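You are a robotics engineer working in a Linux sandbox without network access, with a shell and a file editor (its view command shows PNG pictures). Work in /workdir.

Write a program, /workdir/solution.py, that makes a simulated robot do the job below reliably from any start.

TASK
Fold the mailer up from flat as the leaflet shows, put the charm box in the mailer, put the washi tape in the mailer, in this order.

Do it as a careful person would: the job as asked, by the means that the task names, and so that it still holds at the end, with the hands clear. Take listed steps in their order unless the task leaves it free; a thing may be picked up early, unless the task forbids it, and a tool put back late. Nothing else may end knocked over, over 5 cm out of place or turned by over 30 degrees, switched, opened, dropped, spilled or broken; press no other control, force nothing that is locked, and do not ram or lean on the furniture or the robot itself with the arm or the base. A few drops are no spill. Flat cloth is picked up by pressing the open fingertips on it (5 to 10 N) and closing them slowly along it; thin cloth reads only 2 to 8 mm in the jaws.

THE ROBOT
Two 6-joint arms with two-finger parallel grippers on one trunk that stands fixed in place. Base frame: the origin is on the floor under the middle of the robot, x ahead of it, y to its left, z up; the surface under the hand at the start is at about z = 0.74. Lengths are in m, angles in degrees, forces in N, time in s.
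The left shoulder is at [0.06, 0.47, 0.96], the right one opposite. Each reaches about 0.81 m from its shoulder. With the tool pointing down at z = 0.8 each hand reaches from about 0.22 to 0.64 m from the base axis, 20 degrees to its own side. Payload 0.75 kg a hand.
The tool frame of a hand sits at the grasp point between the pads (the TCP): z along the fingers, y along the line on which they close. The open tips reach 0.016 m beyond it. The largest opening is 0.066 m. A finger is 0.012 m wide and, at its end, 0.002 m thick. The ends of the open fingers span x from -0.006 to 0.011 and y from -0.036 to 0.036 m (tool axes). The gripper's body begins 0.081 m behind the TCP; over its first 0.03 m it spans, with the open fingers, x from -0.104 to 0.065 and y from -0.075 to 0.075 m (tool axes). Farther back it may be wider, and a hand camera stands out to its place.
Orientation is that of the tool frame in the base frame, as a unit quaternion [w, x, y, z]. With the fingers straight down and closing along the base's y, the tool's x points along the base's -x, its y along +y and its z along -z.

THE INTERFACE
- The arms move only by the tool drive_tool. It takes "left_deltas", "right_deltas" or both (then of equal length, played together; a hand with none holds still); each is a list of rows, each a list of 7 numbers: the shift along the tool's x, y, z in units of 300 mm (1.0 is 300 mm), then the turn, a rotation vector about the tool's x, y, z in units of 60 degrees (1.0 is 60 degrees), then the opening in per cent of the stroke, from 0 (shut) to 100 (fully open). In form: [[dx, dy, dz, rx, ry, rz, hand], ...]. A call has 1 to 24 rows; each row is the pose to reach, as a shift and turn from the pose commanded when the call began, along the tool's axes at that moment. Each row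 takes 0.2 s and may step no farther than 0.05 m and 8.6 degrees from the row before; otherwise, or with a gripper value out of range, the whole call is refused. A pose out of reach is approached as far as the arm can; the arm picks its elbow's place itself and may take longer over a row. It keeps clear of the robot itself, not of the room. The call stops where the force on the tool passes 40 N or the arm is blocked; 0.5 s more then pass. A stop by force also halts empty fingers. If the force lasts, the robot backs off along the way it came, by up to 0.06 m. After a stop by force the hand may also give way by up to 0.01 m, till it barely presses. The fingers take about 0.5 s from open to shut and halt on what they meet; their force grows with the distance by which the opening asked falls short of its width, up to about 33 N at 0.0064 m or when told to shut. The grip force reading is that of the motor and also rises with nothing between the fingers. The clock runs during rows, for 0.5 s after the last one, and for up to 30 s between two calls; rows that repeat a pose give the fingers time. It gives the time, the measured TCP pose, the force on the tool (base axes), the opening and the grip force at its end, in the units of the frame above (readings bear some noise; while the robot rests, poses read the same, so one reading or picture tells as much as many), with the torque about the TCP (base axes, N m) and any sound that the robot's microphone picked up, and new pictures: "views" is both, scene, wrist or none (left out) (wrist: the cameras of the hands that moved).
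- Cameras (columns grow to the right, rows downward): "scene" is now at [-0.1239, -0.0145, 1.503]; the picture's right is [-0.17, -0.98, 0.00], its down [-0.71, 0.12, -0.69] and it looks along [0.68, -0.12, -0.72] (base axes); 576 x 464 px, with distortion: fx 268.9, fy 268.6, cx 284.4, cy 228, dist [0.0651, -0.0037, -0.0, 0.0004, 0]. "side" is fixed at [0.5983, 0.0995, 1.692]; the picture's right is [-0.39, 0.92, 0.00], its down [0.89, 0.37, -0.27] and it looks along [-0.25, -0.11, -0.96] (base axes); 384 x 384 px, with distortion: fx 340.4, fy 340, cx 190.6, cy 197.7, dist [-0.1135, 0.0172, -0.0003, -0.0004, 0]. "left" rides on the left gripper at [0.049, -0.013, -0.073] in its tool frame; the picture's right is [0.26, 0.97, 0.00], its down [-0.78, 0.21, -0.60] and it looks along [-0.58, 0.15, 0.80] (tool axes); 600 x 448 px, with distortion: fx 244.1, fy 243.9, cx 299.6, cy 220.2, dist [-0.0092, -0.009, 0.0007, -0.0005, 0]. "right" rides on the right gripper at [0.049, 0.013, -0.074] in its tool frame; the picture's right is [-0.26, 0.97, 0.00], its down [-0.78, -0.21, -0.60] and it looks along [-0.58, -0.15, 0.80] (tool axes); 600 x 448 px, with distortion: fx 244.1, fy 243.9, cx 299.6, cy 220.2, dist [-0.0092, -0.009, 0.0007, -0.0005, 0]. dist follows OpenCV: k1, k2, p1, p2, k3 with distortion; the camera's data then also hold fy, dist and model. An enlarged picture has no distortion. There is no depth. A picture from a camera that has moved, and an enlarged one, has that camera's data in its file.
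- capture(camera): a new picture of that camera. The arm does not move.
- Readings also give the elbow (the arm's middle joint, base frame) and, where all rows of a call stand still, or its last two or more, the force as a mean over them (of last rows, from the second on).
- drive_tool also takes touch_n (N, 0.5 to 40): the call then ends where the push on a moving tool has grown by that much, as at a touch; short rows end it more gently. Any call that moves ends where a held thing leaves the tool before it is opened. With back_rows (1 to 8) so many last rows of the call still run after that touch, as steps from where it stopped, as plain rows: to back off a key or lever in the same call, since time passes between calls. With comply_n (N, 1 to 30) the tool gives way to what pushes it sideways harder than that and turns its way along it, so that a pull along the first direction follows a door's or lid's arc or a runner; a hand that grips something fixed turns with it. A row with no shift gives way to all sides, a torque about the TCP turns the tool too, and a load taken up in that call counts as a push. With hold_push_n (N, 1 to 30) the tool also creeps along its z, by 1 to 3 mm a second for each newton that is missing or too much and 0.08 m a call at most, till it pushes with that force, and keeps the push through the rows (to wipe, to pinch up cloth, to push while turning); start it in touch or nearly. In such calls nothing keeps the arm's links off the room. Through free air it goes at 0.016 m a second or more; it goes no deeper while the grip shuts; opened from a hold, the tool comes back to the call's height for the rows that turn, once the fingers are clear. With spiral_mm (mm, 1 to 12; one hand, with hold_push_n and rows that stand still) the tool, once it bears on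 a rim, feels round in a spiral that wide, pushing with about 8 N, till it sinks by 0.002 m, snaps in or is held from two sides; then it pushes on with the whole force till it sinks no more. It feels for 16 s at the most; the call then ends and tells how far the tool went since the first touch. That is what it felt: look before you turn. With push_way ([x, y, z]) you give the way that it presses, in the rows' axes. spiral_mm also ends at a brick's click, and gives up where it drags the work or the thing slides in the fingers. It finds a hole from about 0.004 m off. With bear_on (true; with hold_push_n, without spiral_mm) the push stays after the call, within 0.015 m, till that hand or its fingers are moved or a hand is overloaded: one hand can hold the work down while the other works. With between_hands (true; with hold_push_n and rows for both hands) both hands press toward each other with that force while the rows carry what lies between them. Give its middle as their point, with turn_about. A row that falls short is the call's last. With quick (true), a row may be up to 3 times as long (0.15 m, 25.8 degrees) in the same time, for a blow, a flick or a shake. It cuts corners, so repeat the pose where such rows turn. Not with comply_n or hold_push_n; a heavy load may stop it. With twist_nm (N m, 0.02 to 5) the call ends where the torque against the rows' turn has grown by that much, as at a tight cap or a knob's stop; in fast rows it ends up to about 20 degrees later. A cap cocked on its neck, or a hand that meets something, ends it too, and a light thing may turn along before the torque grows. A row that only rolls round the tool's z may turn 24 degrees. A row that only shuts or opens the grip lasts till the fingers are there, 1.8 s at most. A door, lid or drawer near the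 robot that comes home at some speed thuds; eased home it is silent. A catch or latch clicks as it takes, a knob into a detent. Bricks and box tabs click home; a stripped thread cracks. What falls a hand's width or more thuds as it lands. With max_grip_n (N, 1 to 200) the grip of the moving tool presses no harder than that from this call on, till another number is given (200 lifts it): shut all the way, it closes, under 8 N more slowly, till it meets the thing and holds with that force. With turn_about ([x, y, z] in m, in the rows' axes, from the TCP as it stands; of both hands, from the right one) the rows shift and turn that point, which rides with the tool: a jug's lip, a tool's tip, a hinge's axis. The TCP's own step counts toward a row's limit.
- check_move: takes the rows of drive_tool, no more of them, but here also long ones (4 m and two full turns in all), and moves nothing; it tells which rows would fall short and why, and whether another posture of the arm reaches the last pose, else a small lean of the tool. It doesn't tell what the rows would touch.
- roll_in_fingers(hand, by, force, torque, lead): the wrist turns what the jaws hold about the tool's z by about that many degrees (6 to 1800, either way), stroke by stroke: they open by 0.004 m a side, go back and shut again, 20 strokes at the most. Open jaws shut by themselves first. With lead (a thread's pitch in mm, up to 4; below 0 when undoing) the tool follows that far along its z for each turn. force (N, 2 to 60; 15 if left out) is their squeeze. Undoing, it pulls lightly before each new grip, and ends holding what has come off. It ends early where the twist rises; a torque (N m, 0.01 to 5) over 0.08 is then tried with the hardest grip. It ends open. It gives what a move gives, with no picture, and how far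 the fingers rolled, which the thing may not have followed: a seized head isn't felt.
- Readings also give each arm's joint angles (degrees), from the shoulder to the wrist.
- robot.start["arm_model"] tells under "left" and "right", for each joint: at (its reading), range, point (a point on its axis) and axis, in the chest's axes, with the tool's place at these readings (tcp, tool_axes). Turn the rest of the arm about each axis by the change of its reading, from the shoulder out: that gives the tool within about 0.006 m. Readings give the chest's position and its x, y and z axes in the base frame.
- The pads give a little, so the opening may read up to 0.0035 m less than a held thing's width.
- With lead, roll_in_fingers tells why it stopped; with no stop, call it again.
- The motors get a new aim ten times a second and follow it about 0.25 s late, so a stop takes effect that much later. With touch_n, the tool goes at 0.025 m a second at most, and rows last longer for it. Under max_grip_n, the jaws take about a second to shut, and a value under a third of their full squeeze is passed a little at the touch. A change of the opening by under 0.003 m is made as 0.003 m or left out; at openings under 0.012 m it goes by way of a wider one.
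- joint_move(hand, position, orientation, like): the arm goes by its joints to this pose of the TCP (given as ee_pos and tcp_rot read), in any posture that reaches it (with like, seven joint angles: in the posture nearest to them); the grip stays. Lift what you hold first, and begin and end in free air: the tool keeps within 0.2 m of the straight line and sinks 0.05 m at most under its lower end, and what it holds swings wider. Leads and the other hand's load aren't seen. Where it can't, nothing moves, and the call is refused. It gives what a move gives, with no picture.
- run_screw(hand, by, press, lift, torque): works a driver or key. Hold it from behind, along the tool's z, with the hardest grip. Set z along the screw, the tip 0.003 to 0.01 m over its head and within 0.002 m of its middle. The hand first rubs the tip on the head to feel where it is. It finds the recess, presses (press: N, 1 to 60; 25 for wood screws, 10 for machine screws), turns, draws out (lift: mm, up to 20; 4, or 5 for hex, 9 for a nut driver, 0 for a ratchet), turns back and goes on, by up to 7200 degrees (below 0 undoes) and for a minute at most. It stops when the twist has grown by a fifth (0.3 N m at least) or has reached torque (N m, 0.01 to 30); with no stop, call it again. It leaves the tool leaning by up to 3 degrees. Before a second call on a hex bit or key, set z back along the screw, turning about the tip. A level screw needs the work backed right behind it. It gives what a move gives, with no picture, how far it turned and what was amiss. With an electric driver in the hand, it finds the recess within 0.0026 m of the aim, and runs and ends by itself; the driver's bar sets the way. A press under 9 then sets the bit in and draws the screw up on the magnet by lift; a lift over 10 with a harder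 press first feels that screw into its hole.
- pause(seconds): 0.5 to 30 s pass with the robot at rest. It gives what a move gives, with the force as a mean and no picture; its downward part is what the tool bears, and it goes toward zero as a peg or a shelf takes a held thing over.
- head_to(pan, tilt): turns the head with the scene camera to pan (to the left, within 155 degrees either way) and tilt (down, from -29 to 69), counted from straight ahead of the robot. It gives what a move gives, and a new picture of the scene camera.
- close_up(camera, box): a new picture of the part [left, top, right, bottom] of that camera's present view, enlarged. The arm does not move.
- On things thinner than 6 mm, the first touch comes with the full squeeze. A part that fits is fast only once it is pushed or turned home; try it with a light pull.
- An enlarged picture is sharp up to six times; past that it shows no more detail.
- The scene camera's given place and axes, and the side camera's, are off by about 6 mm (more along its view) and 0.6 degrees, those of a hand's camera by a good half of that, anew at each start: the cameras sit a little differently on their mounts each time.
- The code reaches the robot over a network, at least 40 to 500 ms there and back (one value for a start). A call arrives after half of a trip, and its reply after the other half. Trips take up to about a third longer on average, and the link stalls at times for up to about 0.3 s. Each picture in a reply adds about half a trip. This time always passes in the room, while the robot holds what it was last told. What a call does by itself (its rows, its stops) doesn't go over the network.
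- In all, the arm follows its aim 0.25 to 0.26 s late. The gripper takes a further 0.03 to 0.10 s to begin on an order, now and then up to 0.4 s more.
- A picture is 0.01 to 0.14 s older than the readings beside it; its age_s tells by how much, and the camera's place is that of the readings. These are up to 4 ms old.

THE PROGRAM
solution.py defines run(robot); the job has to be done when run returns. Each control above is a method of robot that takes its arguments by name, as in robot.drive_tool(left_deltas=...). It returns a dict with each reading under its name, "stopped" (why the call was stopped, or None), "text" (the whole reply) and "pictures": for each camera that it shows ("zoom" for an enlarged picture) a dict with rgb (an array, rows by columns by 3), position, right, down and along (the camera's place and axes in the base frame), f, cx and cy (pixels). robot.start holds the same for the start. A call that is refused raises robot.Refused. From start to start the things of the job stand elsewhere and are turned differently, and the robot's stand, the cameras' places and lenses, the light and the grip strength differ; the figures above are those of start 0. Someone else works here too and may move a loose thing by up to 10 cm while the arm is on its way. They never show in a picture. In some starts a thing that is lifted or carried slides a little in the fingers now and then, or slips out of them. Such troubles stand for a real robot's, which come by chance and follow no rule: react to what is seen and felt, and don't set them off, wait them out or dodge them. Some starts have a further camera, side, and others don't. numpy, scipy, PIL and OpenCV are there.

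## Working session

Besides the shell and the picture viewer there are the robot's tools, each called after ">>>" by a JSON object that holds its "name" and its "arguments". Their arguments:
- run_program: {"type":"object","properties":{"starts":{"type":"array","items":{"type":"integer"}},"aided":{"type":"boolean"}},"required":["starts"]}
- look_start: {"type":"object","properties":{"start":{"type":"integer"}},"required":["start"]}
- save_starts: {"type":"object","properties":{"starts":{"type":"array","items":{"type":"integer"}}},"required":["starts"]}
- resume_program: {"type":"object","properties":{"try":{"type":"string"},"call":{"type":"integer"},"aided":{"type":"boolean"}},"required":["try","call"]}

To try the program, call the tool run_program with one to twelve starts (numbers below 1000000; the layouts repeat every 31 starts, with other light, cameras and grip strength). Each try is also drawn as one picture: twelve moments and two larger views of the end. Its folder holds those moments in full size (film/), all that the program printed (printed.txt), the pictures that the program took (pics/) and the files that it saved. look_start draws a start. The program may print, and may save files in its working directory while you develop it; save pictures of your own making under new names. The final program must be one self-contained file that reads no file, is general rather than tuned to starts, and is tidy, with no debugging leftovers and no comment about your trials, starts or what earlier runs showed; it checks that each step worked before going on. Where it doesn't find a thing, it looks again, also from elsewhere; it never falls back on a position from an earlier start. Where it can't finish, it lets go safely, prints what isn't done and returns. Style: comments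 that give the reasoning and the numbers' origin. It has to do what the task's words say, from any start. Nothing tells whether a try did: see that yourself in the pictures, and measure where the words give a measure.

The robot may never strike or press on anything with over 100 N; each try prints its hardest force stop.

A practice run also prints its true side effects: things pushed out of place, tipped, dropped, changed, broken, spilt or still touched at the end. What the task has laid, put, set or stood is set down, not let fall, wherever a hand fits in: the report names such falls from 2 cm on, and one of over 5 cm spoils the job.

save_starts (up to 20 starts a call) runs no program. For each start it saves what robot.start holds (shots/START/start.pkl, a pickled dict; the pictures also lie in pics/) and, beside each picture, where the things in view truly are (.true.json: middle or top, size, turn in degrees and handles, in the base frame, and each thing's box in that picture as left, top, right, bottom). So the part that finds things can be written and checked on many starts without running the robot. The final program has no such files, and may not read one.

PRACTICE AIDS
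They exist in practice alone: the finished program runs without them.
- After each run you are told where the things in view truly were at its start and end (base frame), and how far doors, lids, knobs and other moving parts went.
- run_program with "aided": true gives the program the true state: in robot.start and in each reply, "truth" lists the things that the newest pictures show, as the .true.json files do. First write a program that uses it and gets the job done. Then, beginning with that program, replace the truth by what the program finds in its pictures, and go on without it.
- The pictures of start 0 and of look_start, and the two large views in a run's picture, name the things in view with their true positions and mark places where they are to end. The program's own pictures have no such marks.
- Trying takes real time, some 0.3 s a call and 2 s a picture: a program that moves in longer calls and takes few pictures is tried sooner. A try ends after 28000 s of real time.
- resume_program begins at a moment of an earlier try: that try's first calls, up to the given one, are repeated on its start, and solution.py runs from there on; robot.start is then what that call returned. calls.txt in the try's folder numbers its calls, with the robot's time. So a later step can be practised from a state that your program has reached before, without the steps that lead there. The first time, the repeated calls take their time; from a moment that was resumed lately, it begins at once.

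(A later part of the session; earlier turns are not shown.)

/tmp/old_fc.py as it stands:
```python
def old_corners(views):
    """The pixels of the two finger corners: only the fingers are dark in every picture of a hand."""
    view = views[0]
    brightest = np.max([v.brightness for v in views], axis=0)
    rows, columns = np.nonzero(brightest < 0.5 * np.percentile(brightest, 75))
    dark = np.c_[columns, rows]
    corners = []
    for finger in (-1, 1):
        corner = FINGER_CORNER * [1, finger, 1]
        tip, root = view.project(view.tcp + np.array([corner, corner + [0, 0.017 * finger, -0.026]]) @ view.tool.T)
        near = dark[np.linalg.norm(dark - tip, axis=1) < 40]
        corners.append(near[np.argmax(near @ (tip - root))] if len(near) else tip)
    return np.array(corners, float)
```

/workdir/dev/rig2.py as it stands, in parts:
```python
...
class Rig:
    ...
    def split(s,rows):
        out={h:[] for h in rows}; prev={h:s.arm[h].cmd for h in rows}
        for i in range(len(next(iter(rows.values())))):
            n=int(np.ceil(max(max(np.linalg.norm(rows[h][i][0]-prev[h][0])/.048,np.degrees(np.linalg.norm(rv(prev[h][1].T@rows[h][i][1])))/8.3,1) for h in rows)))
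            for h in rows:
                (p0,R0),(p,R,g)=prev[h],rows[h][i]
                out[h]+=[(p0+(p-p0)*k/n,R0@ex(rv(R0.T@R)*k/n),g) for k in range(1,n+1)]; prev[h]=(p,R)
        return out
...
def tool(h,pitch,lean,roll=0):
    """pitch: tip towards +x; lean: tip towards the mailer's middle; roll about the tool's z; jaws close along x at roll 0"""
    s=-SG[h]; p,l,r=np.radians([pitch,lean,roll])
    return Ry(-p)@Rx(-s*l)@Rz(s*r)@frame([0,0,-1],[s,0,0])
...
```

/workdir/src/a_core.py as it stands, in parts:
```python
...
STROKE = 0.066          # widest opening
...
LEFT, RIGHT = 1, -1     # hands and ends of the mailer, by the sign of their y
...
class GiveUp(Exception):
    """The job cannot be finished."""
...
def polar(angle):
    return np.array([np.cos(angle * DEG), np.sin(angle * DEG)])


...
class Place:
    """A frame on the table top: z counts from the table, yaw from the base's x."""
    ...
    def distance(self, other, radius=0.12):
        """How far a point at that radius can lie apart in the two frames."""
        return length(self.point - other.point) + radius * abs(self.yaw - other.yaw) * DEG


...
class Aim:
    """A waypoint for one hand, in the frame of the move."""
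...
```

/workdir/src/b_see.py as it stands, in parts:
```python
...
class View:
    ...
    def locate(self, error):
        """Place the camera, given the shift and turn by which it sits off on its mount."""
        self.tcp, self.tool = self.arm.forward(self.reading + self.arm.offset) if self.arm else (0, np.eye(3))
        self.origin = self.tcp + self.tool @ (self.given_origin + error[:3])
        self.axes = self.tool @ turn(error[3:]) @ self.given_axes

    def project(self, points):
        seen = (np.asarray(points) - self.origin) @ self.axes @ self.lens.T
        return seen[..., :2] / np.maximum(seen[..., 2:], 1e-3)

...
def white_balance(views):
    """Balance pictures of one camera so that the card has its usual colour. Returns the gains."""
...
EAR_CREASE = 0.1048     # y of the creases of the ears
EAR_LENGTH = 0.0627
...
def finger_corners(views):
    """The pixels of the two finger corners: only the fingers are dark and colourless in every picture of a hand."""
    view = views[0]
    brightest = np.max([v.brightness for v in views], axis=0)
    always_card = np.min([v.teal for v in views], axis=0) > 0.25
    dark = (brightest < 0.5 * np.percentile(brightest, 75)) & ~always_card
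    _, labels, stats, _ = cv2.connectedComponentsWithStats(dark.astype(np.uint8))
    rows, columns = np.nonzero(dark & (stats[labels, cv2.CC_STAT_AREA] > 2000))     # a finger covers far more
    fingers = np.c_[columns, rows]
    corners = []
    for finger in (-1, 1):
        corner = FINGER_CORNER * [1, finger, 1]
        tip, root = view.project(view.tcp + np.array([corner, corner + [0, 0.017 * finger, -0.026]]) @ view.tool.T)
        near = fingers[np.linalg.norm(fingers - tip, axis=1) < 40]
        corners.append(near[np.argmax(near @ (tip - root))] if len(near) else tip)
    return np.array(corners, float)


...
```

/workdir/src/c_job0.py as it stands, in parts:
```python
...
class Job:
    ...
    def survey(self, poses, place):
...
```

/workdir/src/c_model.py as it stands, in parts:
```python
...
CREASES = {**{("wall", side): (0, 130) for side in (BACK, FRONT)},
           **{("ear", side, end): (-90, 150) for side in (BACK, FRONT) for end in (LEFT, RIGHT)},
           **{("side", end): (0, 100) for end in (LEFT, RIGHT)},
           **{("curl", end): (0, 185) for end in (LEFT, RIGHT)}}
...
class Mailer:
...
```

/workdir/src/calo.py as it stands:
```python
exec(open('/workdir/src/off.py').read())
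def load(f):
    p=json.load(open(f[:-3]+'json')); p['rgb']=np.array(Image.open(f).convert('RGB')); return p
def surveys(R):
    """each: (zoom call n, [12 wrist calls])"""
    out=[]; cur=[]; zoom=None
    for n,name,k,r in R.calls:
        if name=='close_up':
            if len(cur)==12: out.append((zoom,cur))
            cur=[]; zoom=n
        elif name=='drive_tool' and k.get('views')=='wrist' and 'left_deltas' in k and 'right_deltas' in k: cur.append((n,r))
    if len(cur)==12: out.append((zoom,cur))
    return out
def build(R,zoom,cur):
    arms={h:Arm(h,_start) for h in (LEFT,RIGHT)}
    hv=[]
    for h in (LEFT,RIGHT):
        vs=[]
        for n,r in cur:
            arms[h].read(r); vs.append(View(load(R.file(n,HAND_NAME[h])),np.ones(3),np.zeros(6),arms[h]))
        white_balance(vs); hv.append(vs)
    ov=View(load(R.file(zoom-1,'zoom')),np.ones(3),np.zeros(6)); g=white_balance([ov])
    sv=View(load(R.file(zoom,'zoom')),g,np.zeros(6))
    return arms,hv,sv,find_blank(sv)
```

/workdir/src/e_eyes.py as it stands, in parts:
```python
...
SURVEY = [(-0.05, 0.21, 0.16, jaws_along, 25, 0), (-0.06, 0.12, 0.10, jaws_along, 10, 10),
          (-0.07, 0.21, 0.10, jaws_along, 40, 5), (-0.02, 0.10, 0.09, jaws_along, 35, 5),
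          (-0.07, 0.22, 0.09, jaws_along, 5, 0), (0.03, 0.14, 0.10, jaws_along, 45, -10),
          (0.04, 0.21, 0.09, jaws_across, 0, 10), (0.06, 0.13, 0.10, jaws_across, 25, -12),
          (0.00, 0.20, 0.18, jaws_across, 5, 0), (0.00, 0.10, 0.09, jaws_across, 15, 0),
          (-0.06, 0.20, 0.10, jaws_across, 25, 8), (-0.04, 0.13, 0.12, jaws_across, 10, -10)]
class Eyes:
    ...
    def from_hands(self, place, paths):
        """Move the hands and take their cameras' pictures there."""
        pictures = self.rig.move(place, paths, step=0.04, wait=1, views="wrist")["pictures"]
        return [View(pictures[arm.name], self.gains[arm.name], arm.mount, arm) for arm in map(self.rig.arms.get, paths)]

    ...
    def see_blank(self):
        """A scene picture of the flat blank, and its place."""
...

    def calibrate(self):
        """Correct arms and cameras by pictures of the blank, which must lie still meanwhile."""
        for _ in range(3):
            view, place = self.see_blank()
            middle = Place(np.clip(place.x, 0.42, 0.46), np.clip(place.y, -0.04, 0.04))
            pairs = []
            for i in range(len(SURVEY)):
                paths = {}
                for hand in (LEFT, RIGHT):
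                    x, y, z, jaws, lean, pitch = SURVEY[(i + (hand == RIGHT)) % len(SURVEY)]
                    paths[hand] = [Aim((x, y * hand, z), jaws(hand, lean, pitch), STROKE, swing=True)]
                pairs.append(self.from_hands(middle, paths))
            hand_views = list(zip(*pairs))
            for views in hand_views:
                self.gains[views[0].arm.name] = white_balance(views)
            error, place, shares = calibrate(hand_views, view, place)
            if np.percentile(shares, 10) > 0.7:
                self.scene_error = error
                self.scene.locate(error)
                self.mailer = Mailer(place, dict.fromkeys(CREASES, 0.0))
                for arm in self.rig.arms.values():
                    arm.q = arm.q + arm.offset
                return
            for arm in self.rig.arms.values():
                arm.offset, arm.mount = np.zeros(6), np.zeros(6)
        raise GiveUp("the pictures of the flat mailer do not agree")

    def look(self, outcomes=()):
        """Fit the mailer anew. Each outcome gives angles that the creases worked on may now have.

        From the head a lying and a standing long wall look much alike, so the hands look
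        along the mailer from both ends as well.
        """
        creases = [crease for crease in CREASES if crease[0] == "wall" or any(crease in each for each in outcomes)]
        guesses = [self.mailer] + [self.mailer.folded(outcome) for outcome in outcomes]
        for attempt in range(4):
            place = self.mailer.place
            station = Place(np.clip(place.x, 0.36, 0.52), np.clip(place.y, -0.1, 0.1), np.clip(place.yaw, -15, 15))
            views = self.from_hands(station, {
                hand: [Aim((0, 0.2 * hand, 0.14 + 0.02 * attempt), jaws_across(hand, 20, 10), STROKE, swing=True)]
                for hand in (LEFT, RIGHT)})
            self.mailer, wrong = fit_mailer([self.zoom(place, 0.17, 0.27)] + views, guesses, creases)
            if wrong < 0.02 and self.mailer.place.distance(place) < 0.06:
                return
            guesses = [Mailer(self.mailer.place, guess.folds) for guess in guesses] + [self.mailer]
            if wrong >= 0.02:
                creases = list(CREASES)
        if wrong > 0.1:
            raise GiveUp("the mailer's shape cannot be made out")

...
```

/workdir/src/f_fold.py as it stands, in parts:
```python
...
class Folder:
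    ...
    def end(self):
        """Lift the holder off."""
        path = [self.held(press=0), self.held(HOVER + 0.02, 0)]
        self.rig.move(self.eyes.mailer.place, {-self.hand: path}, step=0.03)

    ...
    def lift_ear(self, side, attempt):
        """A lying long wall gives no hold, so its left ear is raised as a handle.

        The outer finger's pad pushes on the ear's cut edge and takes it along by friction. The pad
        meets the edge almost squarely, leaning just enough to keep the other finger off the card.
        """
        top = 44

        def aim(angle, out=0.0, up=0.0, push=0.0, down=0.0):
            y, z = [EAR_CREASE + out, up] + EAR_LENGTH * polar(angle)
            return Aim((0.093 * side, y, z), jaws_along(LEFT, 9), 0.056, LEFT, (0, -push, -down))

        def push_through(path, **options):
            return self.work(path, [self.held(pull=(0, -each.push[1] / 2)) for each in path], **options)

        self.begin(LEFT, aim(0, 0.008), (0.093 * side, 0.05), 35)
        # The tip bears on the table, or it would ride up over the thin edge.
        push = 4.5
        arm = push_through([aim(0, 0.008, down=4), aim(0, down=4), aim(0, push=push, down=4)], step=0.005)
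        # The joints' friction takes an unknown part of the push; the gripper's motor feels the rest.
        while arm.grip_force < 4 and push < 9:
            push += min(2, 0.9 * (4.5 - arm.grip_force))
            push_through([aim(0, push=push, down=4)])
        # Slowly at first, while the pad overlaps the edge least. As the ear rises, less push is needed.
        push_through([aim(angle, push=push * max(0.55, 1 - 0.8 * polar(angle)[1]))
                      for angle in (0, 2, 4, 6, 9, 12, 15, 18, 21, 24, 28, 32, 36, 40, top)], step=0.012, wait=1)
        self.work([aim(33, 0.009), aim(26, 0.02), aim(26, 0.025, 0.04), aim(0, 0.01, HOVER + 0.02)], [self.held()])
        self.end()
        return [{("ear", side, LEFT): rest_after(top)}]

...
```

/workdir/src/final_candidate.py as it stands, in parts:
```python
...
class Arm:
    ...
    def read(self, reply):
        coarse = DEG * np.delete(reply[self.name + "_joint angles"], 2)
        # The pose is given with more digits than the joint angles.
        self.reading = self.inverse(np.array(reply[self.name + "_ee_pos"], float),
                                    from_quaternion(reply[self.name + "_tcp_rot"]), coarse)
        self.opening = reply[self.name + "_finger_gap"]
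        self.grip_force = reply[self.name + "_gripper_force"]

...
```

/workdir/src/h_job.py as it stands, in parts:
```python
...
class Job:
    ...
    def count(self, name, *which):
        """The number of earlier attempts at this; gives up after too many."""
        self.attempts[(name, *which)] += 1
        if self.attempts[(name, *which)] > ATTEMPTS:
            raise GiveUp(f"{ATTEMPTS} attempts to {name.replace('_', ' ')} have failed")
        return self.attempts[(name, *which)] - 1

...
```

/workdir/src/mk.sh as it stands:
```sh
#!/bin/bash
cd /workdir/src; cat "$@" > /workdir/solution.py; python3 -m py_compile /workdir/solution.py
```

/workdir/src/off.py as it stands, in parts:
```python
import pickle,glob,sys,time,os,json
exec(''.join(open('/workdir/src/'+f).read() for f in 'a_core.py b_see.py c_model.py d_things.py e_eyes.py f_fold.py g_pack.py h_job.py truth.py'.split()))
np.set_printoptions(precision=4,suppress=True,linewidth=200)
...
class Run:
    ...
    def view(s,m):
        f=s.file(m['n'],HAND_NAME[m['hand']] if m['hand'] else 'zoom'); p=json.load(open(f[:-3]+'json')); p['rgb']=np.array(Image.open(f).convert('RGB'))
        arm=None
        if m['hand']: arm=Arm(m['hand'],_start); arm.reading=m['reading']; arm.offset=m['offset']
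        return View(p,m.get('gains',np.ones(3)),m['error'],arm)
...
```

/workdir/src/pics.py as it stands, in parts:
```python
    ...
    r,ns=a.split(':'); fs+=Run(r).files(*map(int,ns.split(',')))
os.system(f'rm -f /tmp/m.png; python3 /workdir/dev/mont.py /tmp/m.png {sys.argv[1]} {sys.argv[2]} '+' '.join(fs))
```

```bash
cd /workdir/runs; for d in 070_start15 070_start16 084_start600026 074_start2179; do echo == $d; awk '/^lift_ear/{p=1} /^(crank|fold_wall|flatten|drag)/{p=0} p' $d/log.txt | grep -av 'conf\|est \|LOOK' | cut -c1-170 | grep -aE '^lift|true|1[0-9]r L.*R\(.*g0|[15]r L' | grep -av 'L([-0-9]* [0-9]* 1[0-9][0-9])' ; done
```

```text
== 070_start15
lift_ear [1, 0] after #58 t=93.7
  #61 t=102 11r L(96 148 5) e(3 -0 1) g56.9/0.0 F3 R(95 -49 3) e(2 1 0) g0.0/20.8 F17  0 0 | 0 0 0 0 | 0 0 0 1 rim 0/1 @399,19,5 
  #62 t=104 5r L(96 138 5) e(3 -1 1) g55.9/2.8 F14 R(95 -48 3) e(2 2 0) g0.0/20.5 F18  0 0 | 0 0 0 0 | 0 0 0 1 rim 0/1 @399,19,5 
  #63 t=105 1r L(96 138 5) e(3 -2 1) g56.3/3.1 F13 R(95 -48 3) e(2 2 0) g0.0/20.5 F21  0 0 | 0 0 0 0 | 0 0 0 1 rim 0/1 @399,19,5 
  #64 t=106 1r L(97 137 5) e(4 -3 1) g56.9/5.5 F19 R(95 -49 3) e(2 1 0) g0.0/20.7 F22  0 0 | 0 0 0 0 | 0 0 0 1 rim 0/1 @399,19,5 
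  #65 t=110 16r L(89 107 54) e(-4 -15 6) g54.9/0.0 F3 R(95 -49 3) e(2 1 0) g0.0/20.3 F18  0 0 | 6 0 0 0 | 0 0 0 1 rim 0/1 @401,19,5 
     true  nan    0 |   6    0    0    0 |  -0    0    0    1
lift_ear [1, 1] after #69 t=118.3
  #72 t=128 11r L(94 148 5) e(1 0 0) g54.9/0.1 F5 R(92 -50 3) e(-1 0 0) g0.0/20.0 F21  -0 0 | 6 0 0 0 | 0 0 0 1 rim 0/1 @401,20,4 
  #73 t=130 5r L(95 141 5) e(2 1 1) g55.9/3.5 F15 R(92 -50 3) e(-1 0 0) g0.0/20.5 F18  0 0 | 6 0 0 0 | 0 0 0 1 rim 0/1 @401,20,4 
  #74 t=131 1r L(95 138 5) e(2 -2 1) g55.9/2.8 F13 R(92 -50 3) e(-1 0 0) g0.0/20.8 F21  0 0 | 6 0 0 0 | 0 0 0 1 rim 0/1 @401,20,4 
  #75 t=132 1r L(95 137 5) e(2 -3 1) g56.7/4.8 F17 R(92 -50 3) e(-1 0 0) g0.0/20.8 F20  0 0 | 6 0 0 0 | 0 0 0 1 rim 0/1 @401,20,4 
  #76 t=136 16r L(91 112 50) e(-2 -10 2) g55.0/0.8 F4 R(92 -50 3) e(-1 0 0) g0.0/20.3 F20  0 0 | 55 0 0 0 | 0 0 0 1 rim 0/1 @401,20,4 
     true  nan    0 |  25    0    0    0 |   0    0    0    1
lift_ear [-1, 0] after #134 t=260.2
  #137 t=269 11r L(-94 148 5) e(-1 -0 0) g57.1/0.1 F9 R(-94 -50 4) e(-1 0 1) g0.0/21.3 F24  89 -0 | -39 -39 0 1 | 0 0 1 1 rim 1/1 @445,9,-2 
  #138 t=271 5r L(-92 145 4) e(1 5 0) g56.5/4.0 F21 R(-93 -49 4) e(-0 1 1) g0.0/21.0 F22  89 -0 | -38 -39 0 1 | 0 0 1 1 rim 1/1 @446,10,-2 
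  #139 t=275 16r L(-94 117 50) e(-1 -6 2) g55.0/0.2 F3 R(-93 -49 4) e(-0 1 1) g0.0/21.3 F18  89 -0 | -38 -39 10 1 | 0 0 0 1 rim 0/1 @446,10,-2 
     true   89  nan | -38  -39   10    1 |   0    0    0    1
lift_ear [-1, 1] after #143 t=283.1
  #146 t=293 11r L(-95 148 5) e(-2 1 0) g55.2/0.4 F6 R(-93 -48 4) e(0 2 1) g0.0/20.8 F22  89 -0 | -38 -39 10 1 | -0 0 0 1 rim 0/1 @447,12,-2 
  #147 t=295 5r L(-93 143 5) e(-0 3 0) g56.7/4.4 F19 R(-93 -49 4) e(0 1 1) g0.0/20.8 F22  89 -0 | -38 -39 10 1 | -0 0 0 1 rim 0/1 @447,12,-2 
  #148 t=299 16r L(-94 119 51) e(-1 -3 3) g55.0/0.3 F5 R(-93 -48 4) e(0 2 1) g0.0/21.0 F21  89 -0 | -38 -39 49 1 | -0 0 0 1 rim 0/1 @447,12,-2 
     true   89  nan | -38  -39   21    1 |  -0    0    0    1
== 070_start16
lift_ear [1, 0] after #63 t=117.0
  #66 t=127 11r L(93 147 6) e(0 -1 1) g56.9/0.2 F6 R(95 -50 2) e(2 0 -1) g0.0/25.8 F19  0 0 | 0 0 0 0 | 0 0 0 0 rim 0/0 @398,12,5 
  #67 t=129 5r L(94 141 6) e(1 1 1) g55.7/2.9 F17 R(95 -50 2) e(2 0 -1) g0.0/25.6 F20  0 0 | 0 0 0 0 | 0 0 0 0 rim 0/0 @398,12,5 
  #68 t=130 1r L(94 139 6) e(1 -0 2) g56.1/4.1 F18 R(95 -50 2) e(2 0 -1) g0.0/25.4 F19  0 0 | 0 0 0 0 | 0 0 0 0 rim 0/0 @398,12,5 
  #69 t=134 16r L(95 117 55) e(2 -5 7) g55.1/1.0 F5 R(95 -50 2) e(2 -0 -1) g0.0/25.7 F20  0 0 | 50 0 0 0 | 0 0 0 0 rim 0/0 @399,13,5 
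     true  nan    0 |  21    0    0    0 |   0    0    0    0
lift_ear [-1, 0] after #118 t=262.2
  #121 t=272 11r L(-94 147 5) e(-1 -1 1) g57.1/0.9 F10 R(-92 -50 2) e(1 -0 -1) g0.0/25.8 F19  90 -0 | -40 -40 0 1 | 0 0 1 0 rim 1/0 @458,0,-7 
  #122 t=274 5r L(-93 147 5) e(0 7 1) g56.8/6.2 F26 R(-92 -50 2) e(1 -0 -1) g0.0/25.7 F21  90 -0 | -40 -40 0 1 | 0 0 1 0 rim 1/0 @458,0,-7 
  #123 t=278 16r L(-95 115 49) e(-2 -8 1) g54.9/0.0 F3 R(-92 -50 2) e(1 0 -1) g0.0/25.4 F22  90 -0 | -40 -40 0 1 | 0 0 1 0 rim 1/0 @458,1,-7 
     true   90  nan | -40  -40    0    1 |   0    0    1    0
lift_ear [-1, 1] after #127 t=287.6
  #130 t=299 11r L(-94 146 6) e(-1 -1 1) g55.1/1.0 F10 R(-92 -50 2) e(1 -0 -1) g0.0/25.6 F20  90 -0 | -40 -40 0 1 | -0 0 1 0 rim 1/0 @458,1,-7 
  #131 t=301 5r L(-93 145 6) e(0 6 1) g56.6/5.1 F23 R(-92 -49 2) e(1 1 -1) g0.0/26.0 F20  90 -0 | -40 -40 0 1 | -0 0 1 0 rim 1/0 @459,2,-7 
  #132 t=305 16r L(-92 121 52) e(1 -1 4) g55.4/1.6 F7 R(-92 -49 2) e(1 1 -1) g0.0/25.8 F20  90 -0 | -40 -40 47 1 | -0 0 1 0 rim 1/0 @459,2,-7 
     true   90  nan | -40  -40   20    1 |   0    0    1    0
== 084_start600026
lift_ear [1, 0] after #65 t=108.3
  #68 t=116 11r L(93 148 4) e(-0 -0 -1) g56.8/0.1 F4 R(93 -50 4) e(0 -0 1) g0.0/21.2 F23  0 0 | 0 0 0 0 | 0 0 0 0 rim 0/0 @406,-2,7 
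  #69 t=119 5r L(94 140 4) e(1 1 -0) g56.1/4.0 F12 R(93 -51 4) e(0 -1 1) g0.0/21.9 F22  0 0 | 0 0 0 0 | 0 0 0 0 rim 0/0 @406,-2,7 
  #70 t=123 16r L(90 115 49) e(-3 -8 1) g54.8/0.1 F3 R(93 -50 4) e(0 -0 1) g0.0/21.3 F21  0 0 | 10 0 0 0 | 0 0 0 0 rim 0/0 @406,-2,7 
     true    0    0 |  10    0    0    0 |   0    0    0    0
lift_ear [1, 1] after #74 t=131.1
  #77 t=142 11r L(92 149 4) e(-1 1 -1) g54.8/0.1 F3 R(94 -50 4) e(1 0 1) g0.0/23.7 F20  0 0 | 10 0 0 0 | 0 0 0 0 rim 0/0 @407,-0,7 
  #78 t=143 5r L(93 139 4) e(-0 -1 -0) g55.8/3.3 F14 R(94 -50 4) e(1 -0 1) g0.0/23.6 F21  0 0 | 10 0 0 0 | 0 0 0 0 rim 0/0 @407,-0,7 
  #79 t=144 1r L(93 137 4) e(-0 -3 -0) g55.8/2.6 F13 R(94 -50 4) e(1 -0 1) g0.0/23.5 F22  0 0 | 10 0 0 0 | 0 0 0 0 rim 0/0 @407,-0,7 
  #80 t=145 1r L(93 136 4) e(-0 -4 -0) g56.4/5.1 F17 R(94 -50 4) e(1 -0 1) g0.0/22.9 F21  0 0 | 10 0 0 0 | 0 0 0 0 rim 0/0 @407,-0,7 
  #81 t=149 16r L(87 112 48) e(-6 -10 0) g54.8/0.2 F4 R(94 -50 4) e(1 -0 1) g0.0/23.4 F22  0 0 | 57 0 0 0 | 0 0 0 0 rim 0/0 @407,-0,7 
     true    0    0 |  26    0    0    0 |   0    0    0    0
lift_ear [-1, 0] after #155 t=313.9
  #158 t=322 11r L(-94 146 4) e(-1 -1 -0) g57.1/0.1 F4 R(-92 -49 4) e(1 1 1) g0.0/23.8 F22  88 -0 | -37 -37 0 1 | 0 0 1 0 rim 1/0 @455,-7,-7 
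  #159 t=325 5r L(-93 142 4) e(0 2 -0) g56.1/3.2 F16 R(-92 -49 4) e(1 1 1) g0.0/23.4 F24  88 -0 | -37 -37 0 1 | 0 0 1 0 rim 1/0 @455,-7,-7 
  #160 t=325 1r L(-92 141 4) e(1 1 -0) g56.8/5.3 F17 R(-92 -49 4) e(1 1 1) g0.0/23.4 F23  88 -0 | -37 -37 0 1 | 0 0 1 0 rim 1/0 @455,-7,-7 
  #161 t=329 16r L(-91 120 53) e(2 -2 5) g55.8/2.4 F7 R(-92 -49 4) e(1 1 1) g0.0/23.5 F20  88 -0 | -37 -37 50 1 | 0 0 1 0 rim 1/0 @456,-8,-7 
     true   88   -0 | -37  -37   21    1 |   0    0    1    0
== 074_start2179
lift_ear [1, 0] after #54 t=103.5
  #57 t=113 11r L(94 148 3) e(1 -0 -2) g57.0/0.1 F2 R(94 -49 3) e(1 1 0) g0.0/24.5 F18  -0 0 | 0 0 0 0 | 0 0 0 0 rim 0/0 @402,16,6 
  #58 t=116 5r L(94 139 1) e(1 -1 -3) g56.1/4.1 F12 R(94 -50 3) e(1 0 0) g0.0/24.7 F17  0 0 | 0 0 0 0 | 0 0 0 0 rim 0/0 @402,16,6 
  #59 t=120 16r L(91 115 48) e(-2 -8 0) g55.0/0.1 F2 R(95 -50 4) e(2 -0 1) g0.0/24.9 F18  0 0 | 7 0 0 0 | 0 0 0 0 rim 0/0 @403,16,5 
     true  nan    0 |   7    0    0    0 |   0    0    0    0
lift_ear [1, 1] after #63 t=128.9
  #66 t=140 11r L(93 147 5) e(0 -1 1) g55.0/0.0 F2 R(92 -50 4) e(-1 0 1) g0.0/25.8 F20  0 0 | 7 0 0 0 | 0 0 0 0 rim 0/0 @403,17,5 
  #67 t=142 5r L(91 138 1) e(-2 -2 -3) g55.9/3.1 F10 R(92 -50 4) e(-1 0 1) g0.0/26.0 F20  0 0 | 7 0 0 0 | 0 0 0 0 rim 0/0 @403,17,6 
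  #68 t=143 1r L(91 137 1) e(-2 -2 -3) g56.1/4.8 F10 R(92 -50 4) e(-1 0 1) g0.0/25.6 F21  0 0 | 7 0 0 0 | 0 0 0 0 rim 0/0 @403,17,6 
  #69 t=147 16r L(90 112 51) e(-3 -10 3) g55.0/0.2 F3 R(93 -50 4) e(-0 -0 1) g0.0/25.4 F21  0 0 | 56 0 0 0 | 0 0 0 0 rim 0/0 @404,17,5 
     true  nan    0 |  25    0    0    0 |   0    0    0    0
lift_ear [-1, 0] after #162 t=368.1
  #165 t=378 11r L(-94 148 3) e(-1 0 -2) g57.0/0.0 F2 R(-92 -49 4) e(1 1 1) g0.0/26.0 F23  93 -0 | -40 -40 0 1 | 0 0 0 1 rim 0/1 @459,6,-4 
  #166 t=380 5r L(-93 143 2) e(-0 3 -3) g56.1/3.7 F13 R(-91 -49 4) e(2 1 1) g0.0/25.4 F23  93 -0 | -40 -40 0 1 | 0 0 0 1 rim 0/1 @459,6,-4 
  #167 t=382 1r L(-93 143 2) e(-0 3 -3) g56.3/5.0 F18 R(-91 -49 4) e(2 1 1) g0.0/26.3 F20  93 -0 | -40 -40 0 1 | -0 0 0 1 rim 0/1 @459,6,-4 
  #168 t=386 16r L(-92 118 53) e(1 -4 5) g55.0/1.2 F4 R(-91 -49 4) e(2 1 1) g0.0/25.5 F24  93 -0 | -40 -40 54 1 | -0 0 0 1 rim 0/1 @459,5,-5 
     true   93  nan | -40  -40   24    1 |   0    0    0    1
```

```bash
cd /workdir/src; cat > /tmp/t.py <<'P'
exec(open('/workdir/src/calo.py').read())
exec(open('/tmp/old_fc.py').read())
R=Run('086'); z,cur=surveys(R)[0]
arms,hv,sv,pl=build(R,z,cur)
R.dir='/workdir/runs/085_start826004'
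arms,hv,sv,pl=build(R,z,cur)
print([old_corners(v).tolist() for v in hv]); print([finger_corners(v).tolist() for v in hv])
P
python3 /tmp/t.py
```

```text
[[[225.0, 156.0], [338.0, 200.0]], [[214.0, 191.0], [379.0, 148.0]]]
[[[224.0, 158.0], [394.0, 198.0]], [[214.0, 191.0], [379.0, 148.0]]]
```

```bash
cd /workdir/src; cat > /tmp/t.py <<'P'
exec(open('/workdir/src/calo.py').read())
exec(open('/tmp/old_fc.py').read())
tiles=[]
for name in '058_start9 067_start3 067_start4 068_start11 075_start2803 075_start3427 068_start10 074_start2490 074_start933 084_start500001 084_start600067 070_start16'.split():
    R=Run(name); z,cur=surveys(R)[0]
    arms,hv,sv,pl=build(R,z,cur)
    best=None
    for v in hv:
        for o,n in zip(old_corners(v),finger_corners(v)):
            d=np.abs(o-n).max()
            if best is None or d>best[0]: best=(d,v,o,n)
    d,v,o,n=best
    k=int(np.argmax([x.brightness[int(n[1])-8:int(n[1])+8,int(n[0])-8:int(n[0])+8].mean() for x in v]))
    x0,y0=int(n[0])-20,int(n[1])-20
    im=cv2.resize((v[k].rgb[y0:y0+40,x0:x0+40]*1.3).clip(0,255).astype(np.uint8),None,fx=6,fy=6,interpolation=cv2.INTER_NEAREST)
    for p,c in((o,(255,0,0)),(n,(255,255,0))): cv2.circle(im,(int((p[0]-x0+.5)*6),int((p[1]-y0+.5)*6)),3,c,-1)
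    cv2.putText(im,name[4:],(2,14),0,.5,(255,255,255))
    tiles.append(im)
Image.fromarray(np.vstack([np.hstack(tiles[i:i+4]) for i in(0,4,8)])).save('/tmp/m.png')
P
python3 /tmp/t.py
```

```text
(no output)
```

View /tmp/m.png

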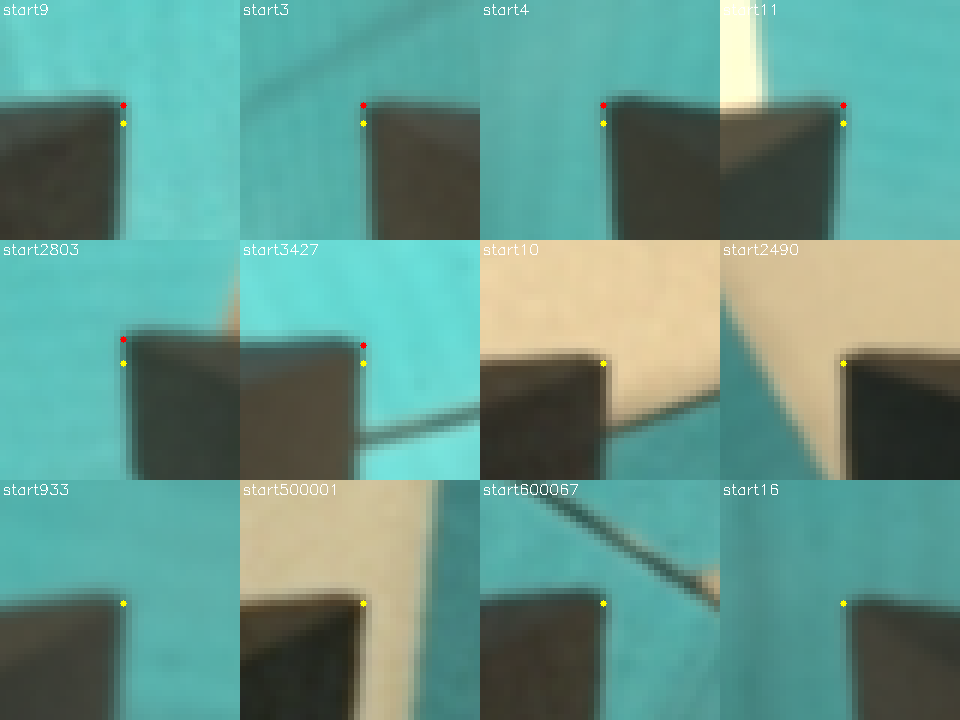

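```bash
cd /workdir/src; python3 - <<'P'
s=open('b_see.py').read()
old='''        tip, root = view.project(view.tcp + np.array([corner, corner + [0, 0.017 * finger, -0.026]]) @ view.tool.T)
        near = fingers[np.linalg.norm(fingers - tip, axis=1) < 40]
        corners.append(near[np.argmax(near @ (tip - root))] if len(near) else tip)
'''
new='''        inside = corner + [-0.018, 0.017 * finger, -0.026]      # about on the line that halves the corner
        tip, root = view.project(view.tcp + np.array([corner, inside]) @ view.tool.T)
        near = fingers[np.linalg.norm(fingers - tip, axis=1) < 40]
        corners.append(near[np.argmax(near @ (tip - root))] if len(near) else tip)
'''
assert old in s
open('b_see.py','w').write(s.replace(old,new))
P
python3 /tmp/t.py
```

```text
(no output)
```

View /tmp/m.png

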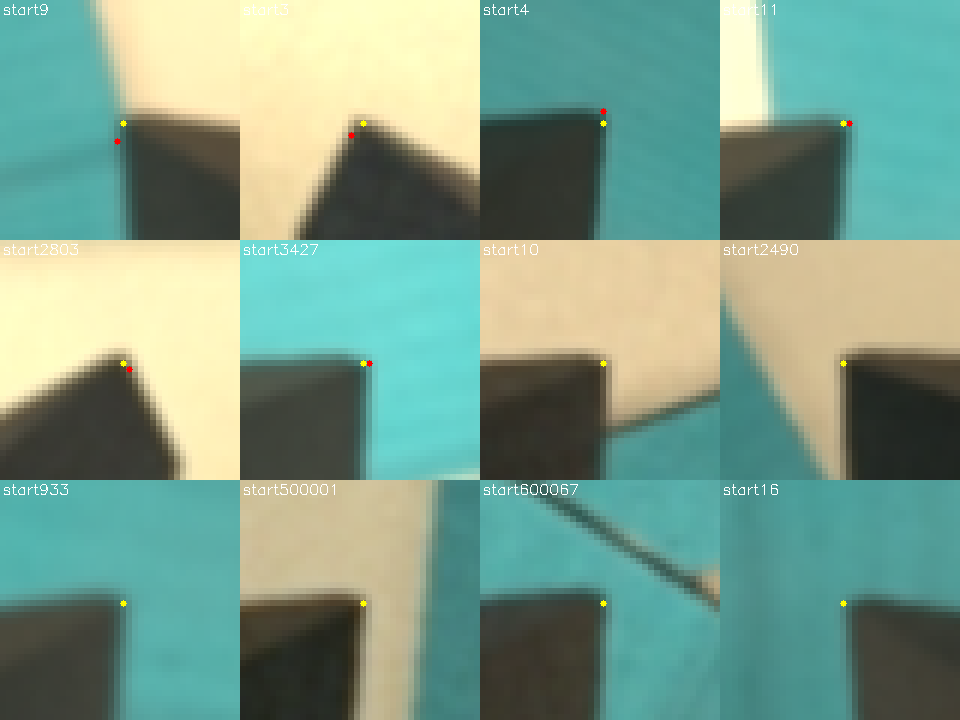

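```bash
cd /workdir/src; python3 - <<'P'
s=open('e_eyes.py').read()
old=s[s.index('    def calibrate(self):'):s.index('    def look(self')]
new='''    def survey(self, place):
        """Each hand's pictures of the blank, from all the postures."""
        middle = Place(np.clip(place.x, 0.42, 0.46), np.clip(place.y, -0.04, 0.04))
        pairs = []
        for i in range(len(SURVEY)):
            paths = {}
            for hand in (LEFT, RIGHT):
                x, y, z, jaws, lean, pitch = SURVEY[(i + (hand == RIGHT)) % len(SURVEY)]
                paths[hand] = [Aim((x, y * hand, z), jaws(hand, lean, pitch), STROKE, swing=True)]
            pairs.append(self.from_hands(middle, paths))
        hand_views = list(zip(*pairs))
        for views in hand_views:
            self.gains[views[0].arm.name] = white_balance(views)
        return hand_views

    def calibrate(self):
        """Correct arms and cameras by pictures of the blank, which must lie still meanwhile."""
        _, last = self.see_blank()
        # A good fit puts nearly all of each picture's border on the outline. Poor pictures may allow less.
        for needed in (0.9, 0.9, 0.8, 0.7):
            hand_views = self.survey(last)
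            before, (view, last) = last, self.see_blank()
            if last.distance(before) > 0.004:
                continue
            error, place, shares = calibrate(hand_views, view, last)
            if np.percentile(shares, 10) > needed:
                self.scene_error = error
                self.scene.locate(error)
                self.mailer = Mailer(place, dict.fromkeys(CREASES, 0.0))
                for arm in self.rig.arms.values():
                    arm.q = arm.q + arm.offset
                return
            for arm in self.rig.arms.values():
                arm.offset, arm.mount = np.zeros(6), np.zeros(6)
        raise GiveUp("the pictures of the flat mailer do not agree")

'''
open('e_eyes.py','w').write(s.replace(old,new))
s=open('f_fold.py').read()
old='''        meets the edge almost squarely, leaning just enough to keep the other finger off the card.
        """
        top = 44

        def aim(angle, out=0.0, up=0.0, push=0.0, down=0.0):
            y, z = [EAR_CREASE + out, up] + EAR_LENGTH * polar(angle)
'''
new='''        meets the edge almost squarely, leaning just enough to keep the other finger off the card.
        Where the pad has slipped off over the edge, the next attempt runs a millimetre lower.
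        """
        top = 44

        def aim(angle, out=0.0, up=0.0, push=0.0, down=0.0):
            y, z = [EAR_CREASE + out, up - 0.001 * attempt] + EAR_LENGTH * polar(angle)
'''
assert old in s
open('f_fold.py','w').write(s.replace(old,new))
P
for f in a_core.py b_see.py c_model.py d_things.py e_eyes.py f_fold.py g_pack.py h_job.py; do echo "$f head: $(head -3 $f | cat -A | cut -c1-20 | tr '\n' '|') tail: $(tail -3 $f | cat -A | cut -c1-20| tr '\n' '|')"; done
cat > /tmp/t2.py <<'P'
exec(open('/workdir/src/calo.py').read())
# repeatability of the blank's place between two scene pictures
for name in ('086','084_start600051'):
    R=Run(name); ps=[build(R,z,cur)[3] for z,cur in surveys(R)]; print(name,ps[0].distance(ps[1]))
P
python3 /tmp/t2.py
```

```text
a_core.py head: """Fold a roll-end m|$|The arms are soft an| tail:                     |                retu|$|
b_see.py head: $|# ------------------|$| tail:     misfit, scene_er|    return scene_err|$|
c_model.py head: $|$|# ------------------| tail:     card = np.isin(p|    wrong = without_|    return mailer, w|
d_things.py head: $|$|# ------------------| tail:         cells = np.r|        cells = np.c|        return self.|
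e_eyes.py head: $|$|# ------------------| tail:                     |                retu|        raise GiveUp|
f_fold.py head: $|$|# ------------------| tail:         """For a wal|        self.begin(e|        return self.|
g_pack.py head: $|$|# ------------------| tail:             raise$|        go(goal, goa|        go(goal, goa|
h_job.py head: $|$|# ------------------| tail:                 job.|            return$|    print("The maile|
086 3.698744556250657e-05
084_start600051 7.373488536988186e-05
```

```bash
cd /workdir/src; ./mk.sh a_core.py b_see.py c_model.py d_things.py e_eyes.py f_fold.py g_pack.py h_job.py; python3 - <<'P'
import re
s=open('/workdir/solution.py').read()
for m in re.finditer(r'\n{4,}',s): print('blank',s[:m.start()].count('\n'),repr(s[m.start()-40:m.end()+40]))
print(max(map(len,s.split('\n'))), s.count('\n'))
P
python3 -m pyflakes /workdir/solution.py 2>&1 | head; python3 -c "
for n in (826004,731902,264118,395561,88427,560783,977015,143236,419850,652099,307474,24680,871313): print(n,n%31)"
```

```text
blank 574 '< 4) if len(m) else 0.0 for m in misfit]\n\n\n\n# --------------------------------------'
120 1619
python3.13: No module named pyflakes
826004 9
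731902 23
264118 29
395561 1
88427 15
560783 24
977015 19
143236 16
419850 17
652099 14
307474 16
24680 4
871313 27
```

```bash
cd /workdir/src; python3 - <<'P'
s=open('b_see.py').read().rstrip('\n')+'\n'; open('b_see.py','w').write(s)
P
./mk.sh a_core.py b_see.py c_model.py d_things.py e_eyes.py f_fold.py g_pack.py h_job.py; python3 -c "
import re
s=open('/workdir/solution.py').read(); print(len(re.findall(r'\n{4,}',s)))"; cp /workdir/solution.py final_v3.py
```

```text
0
```

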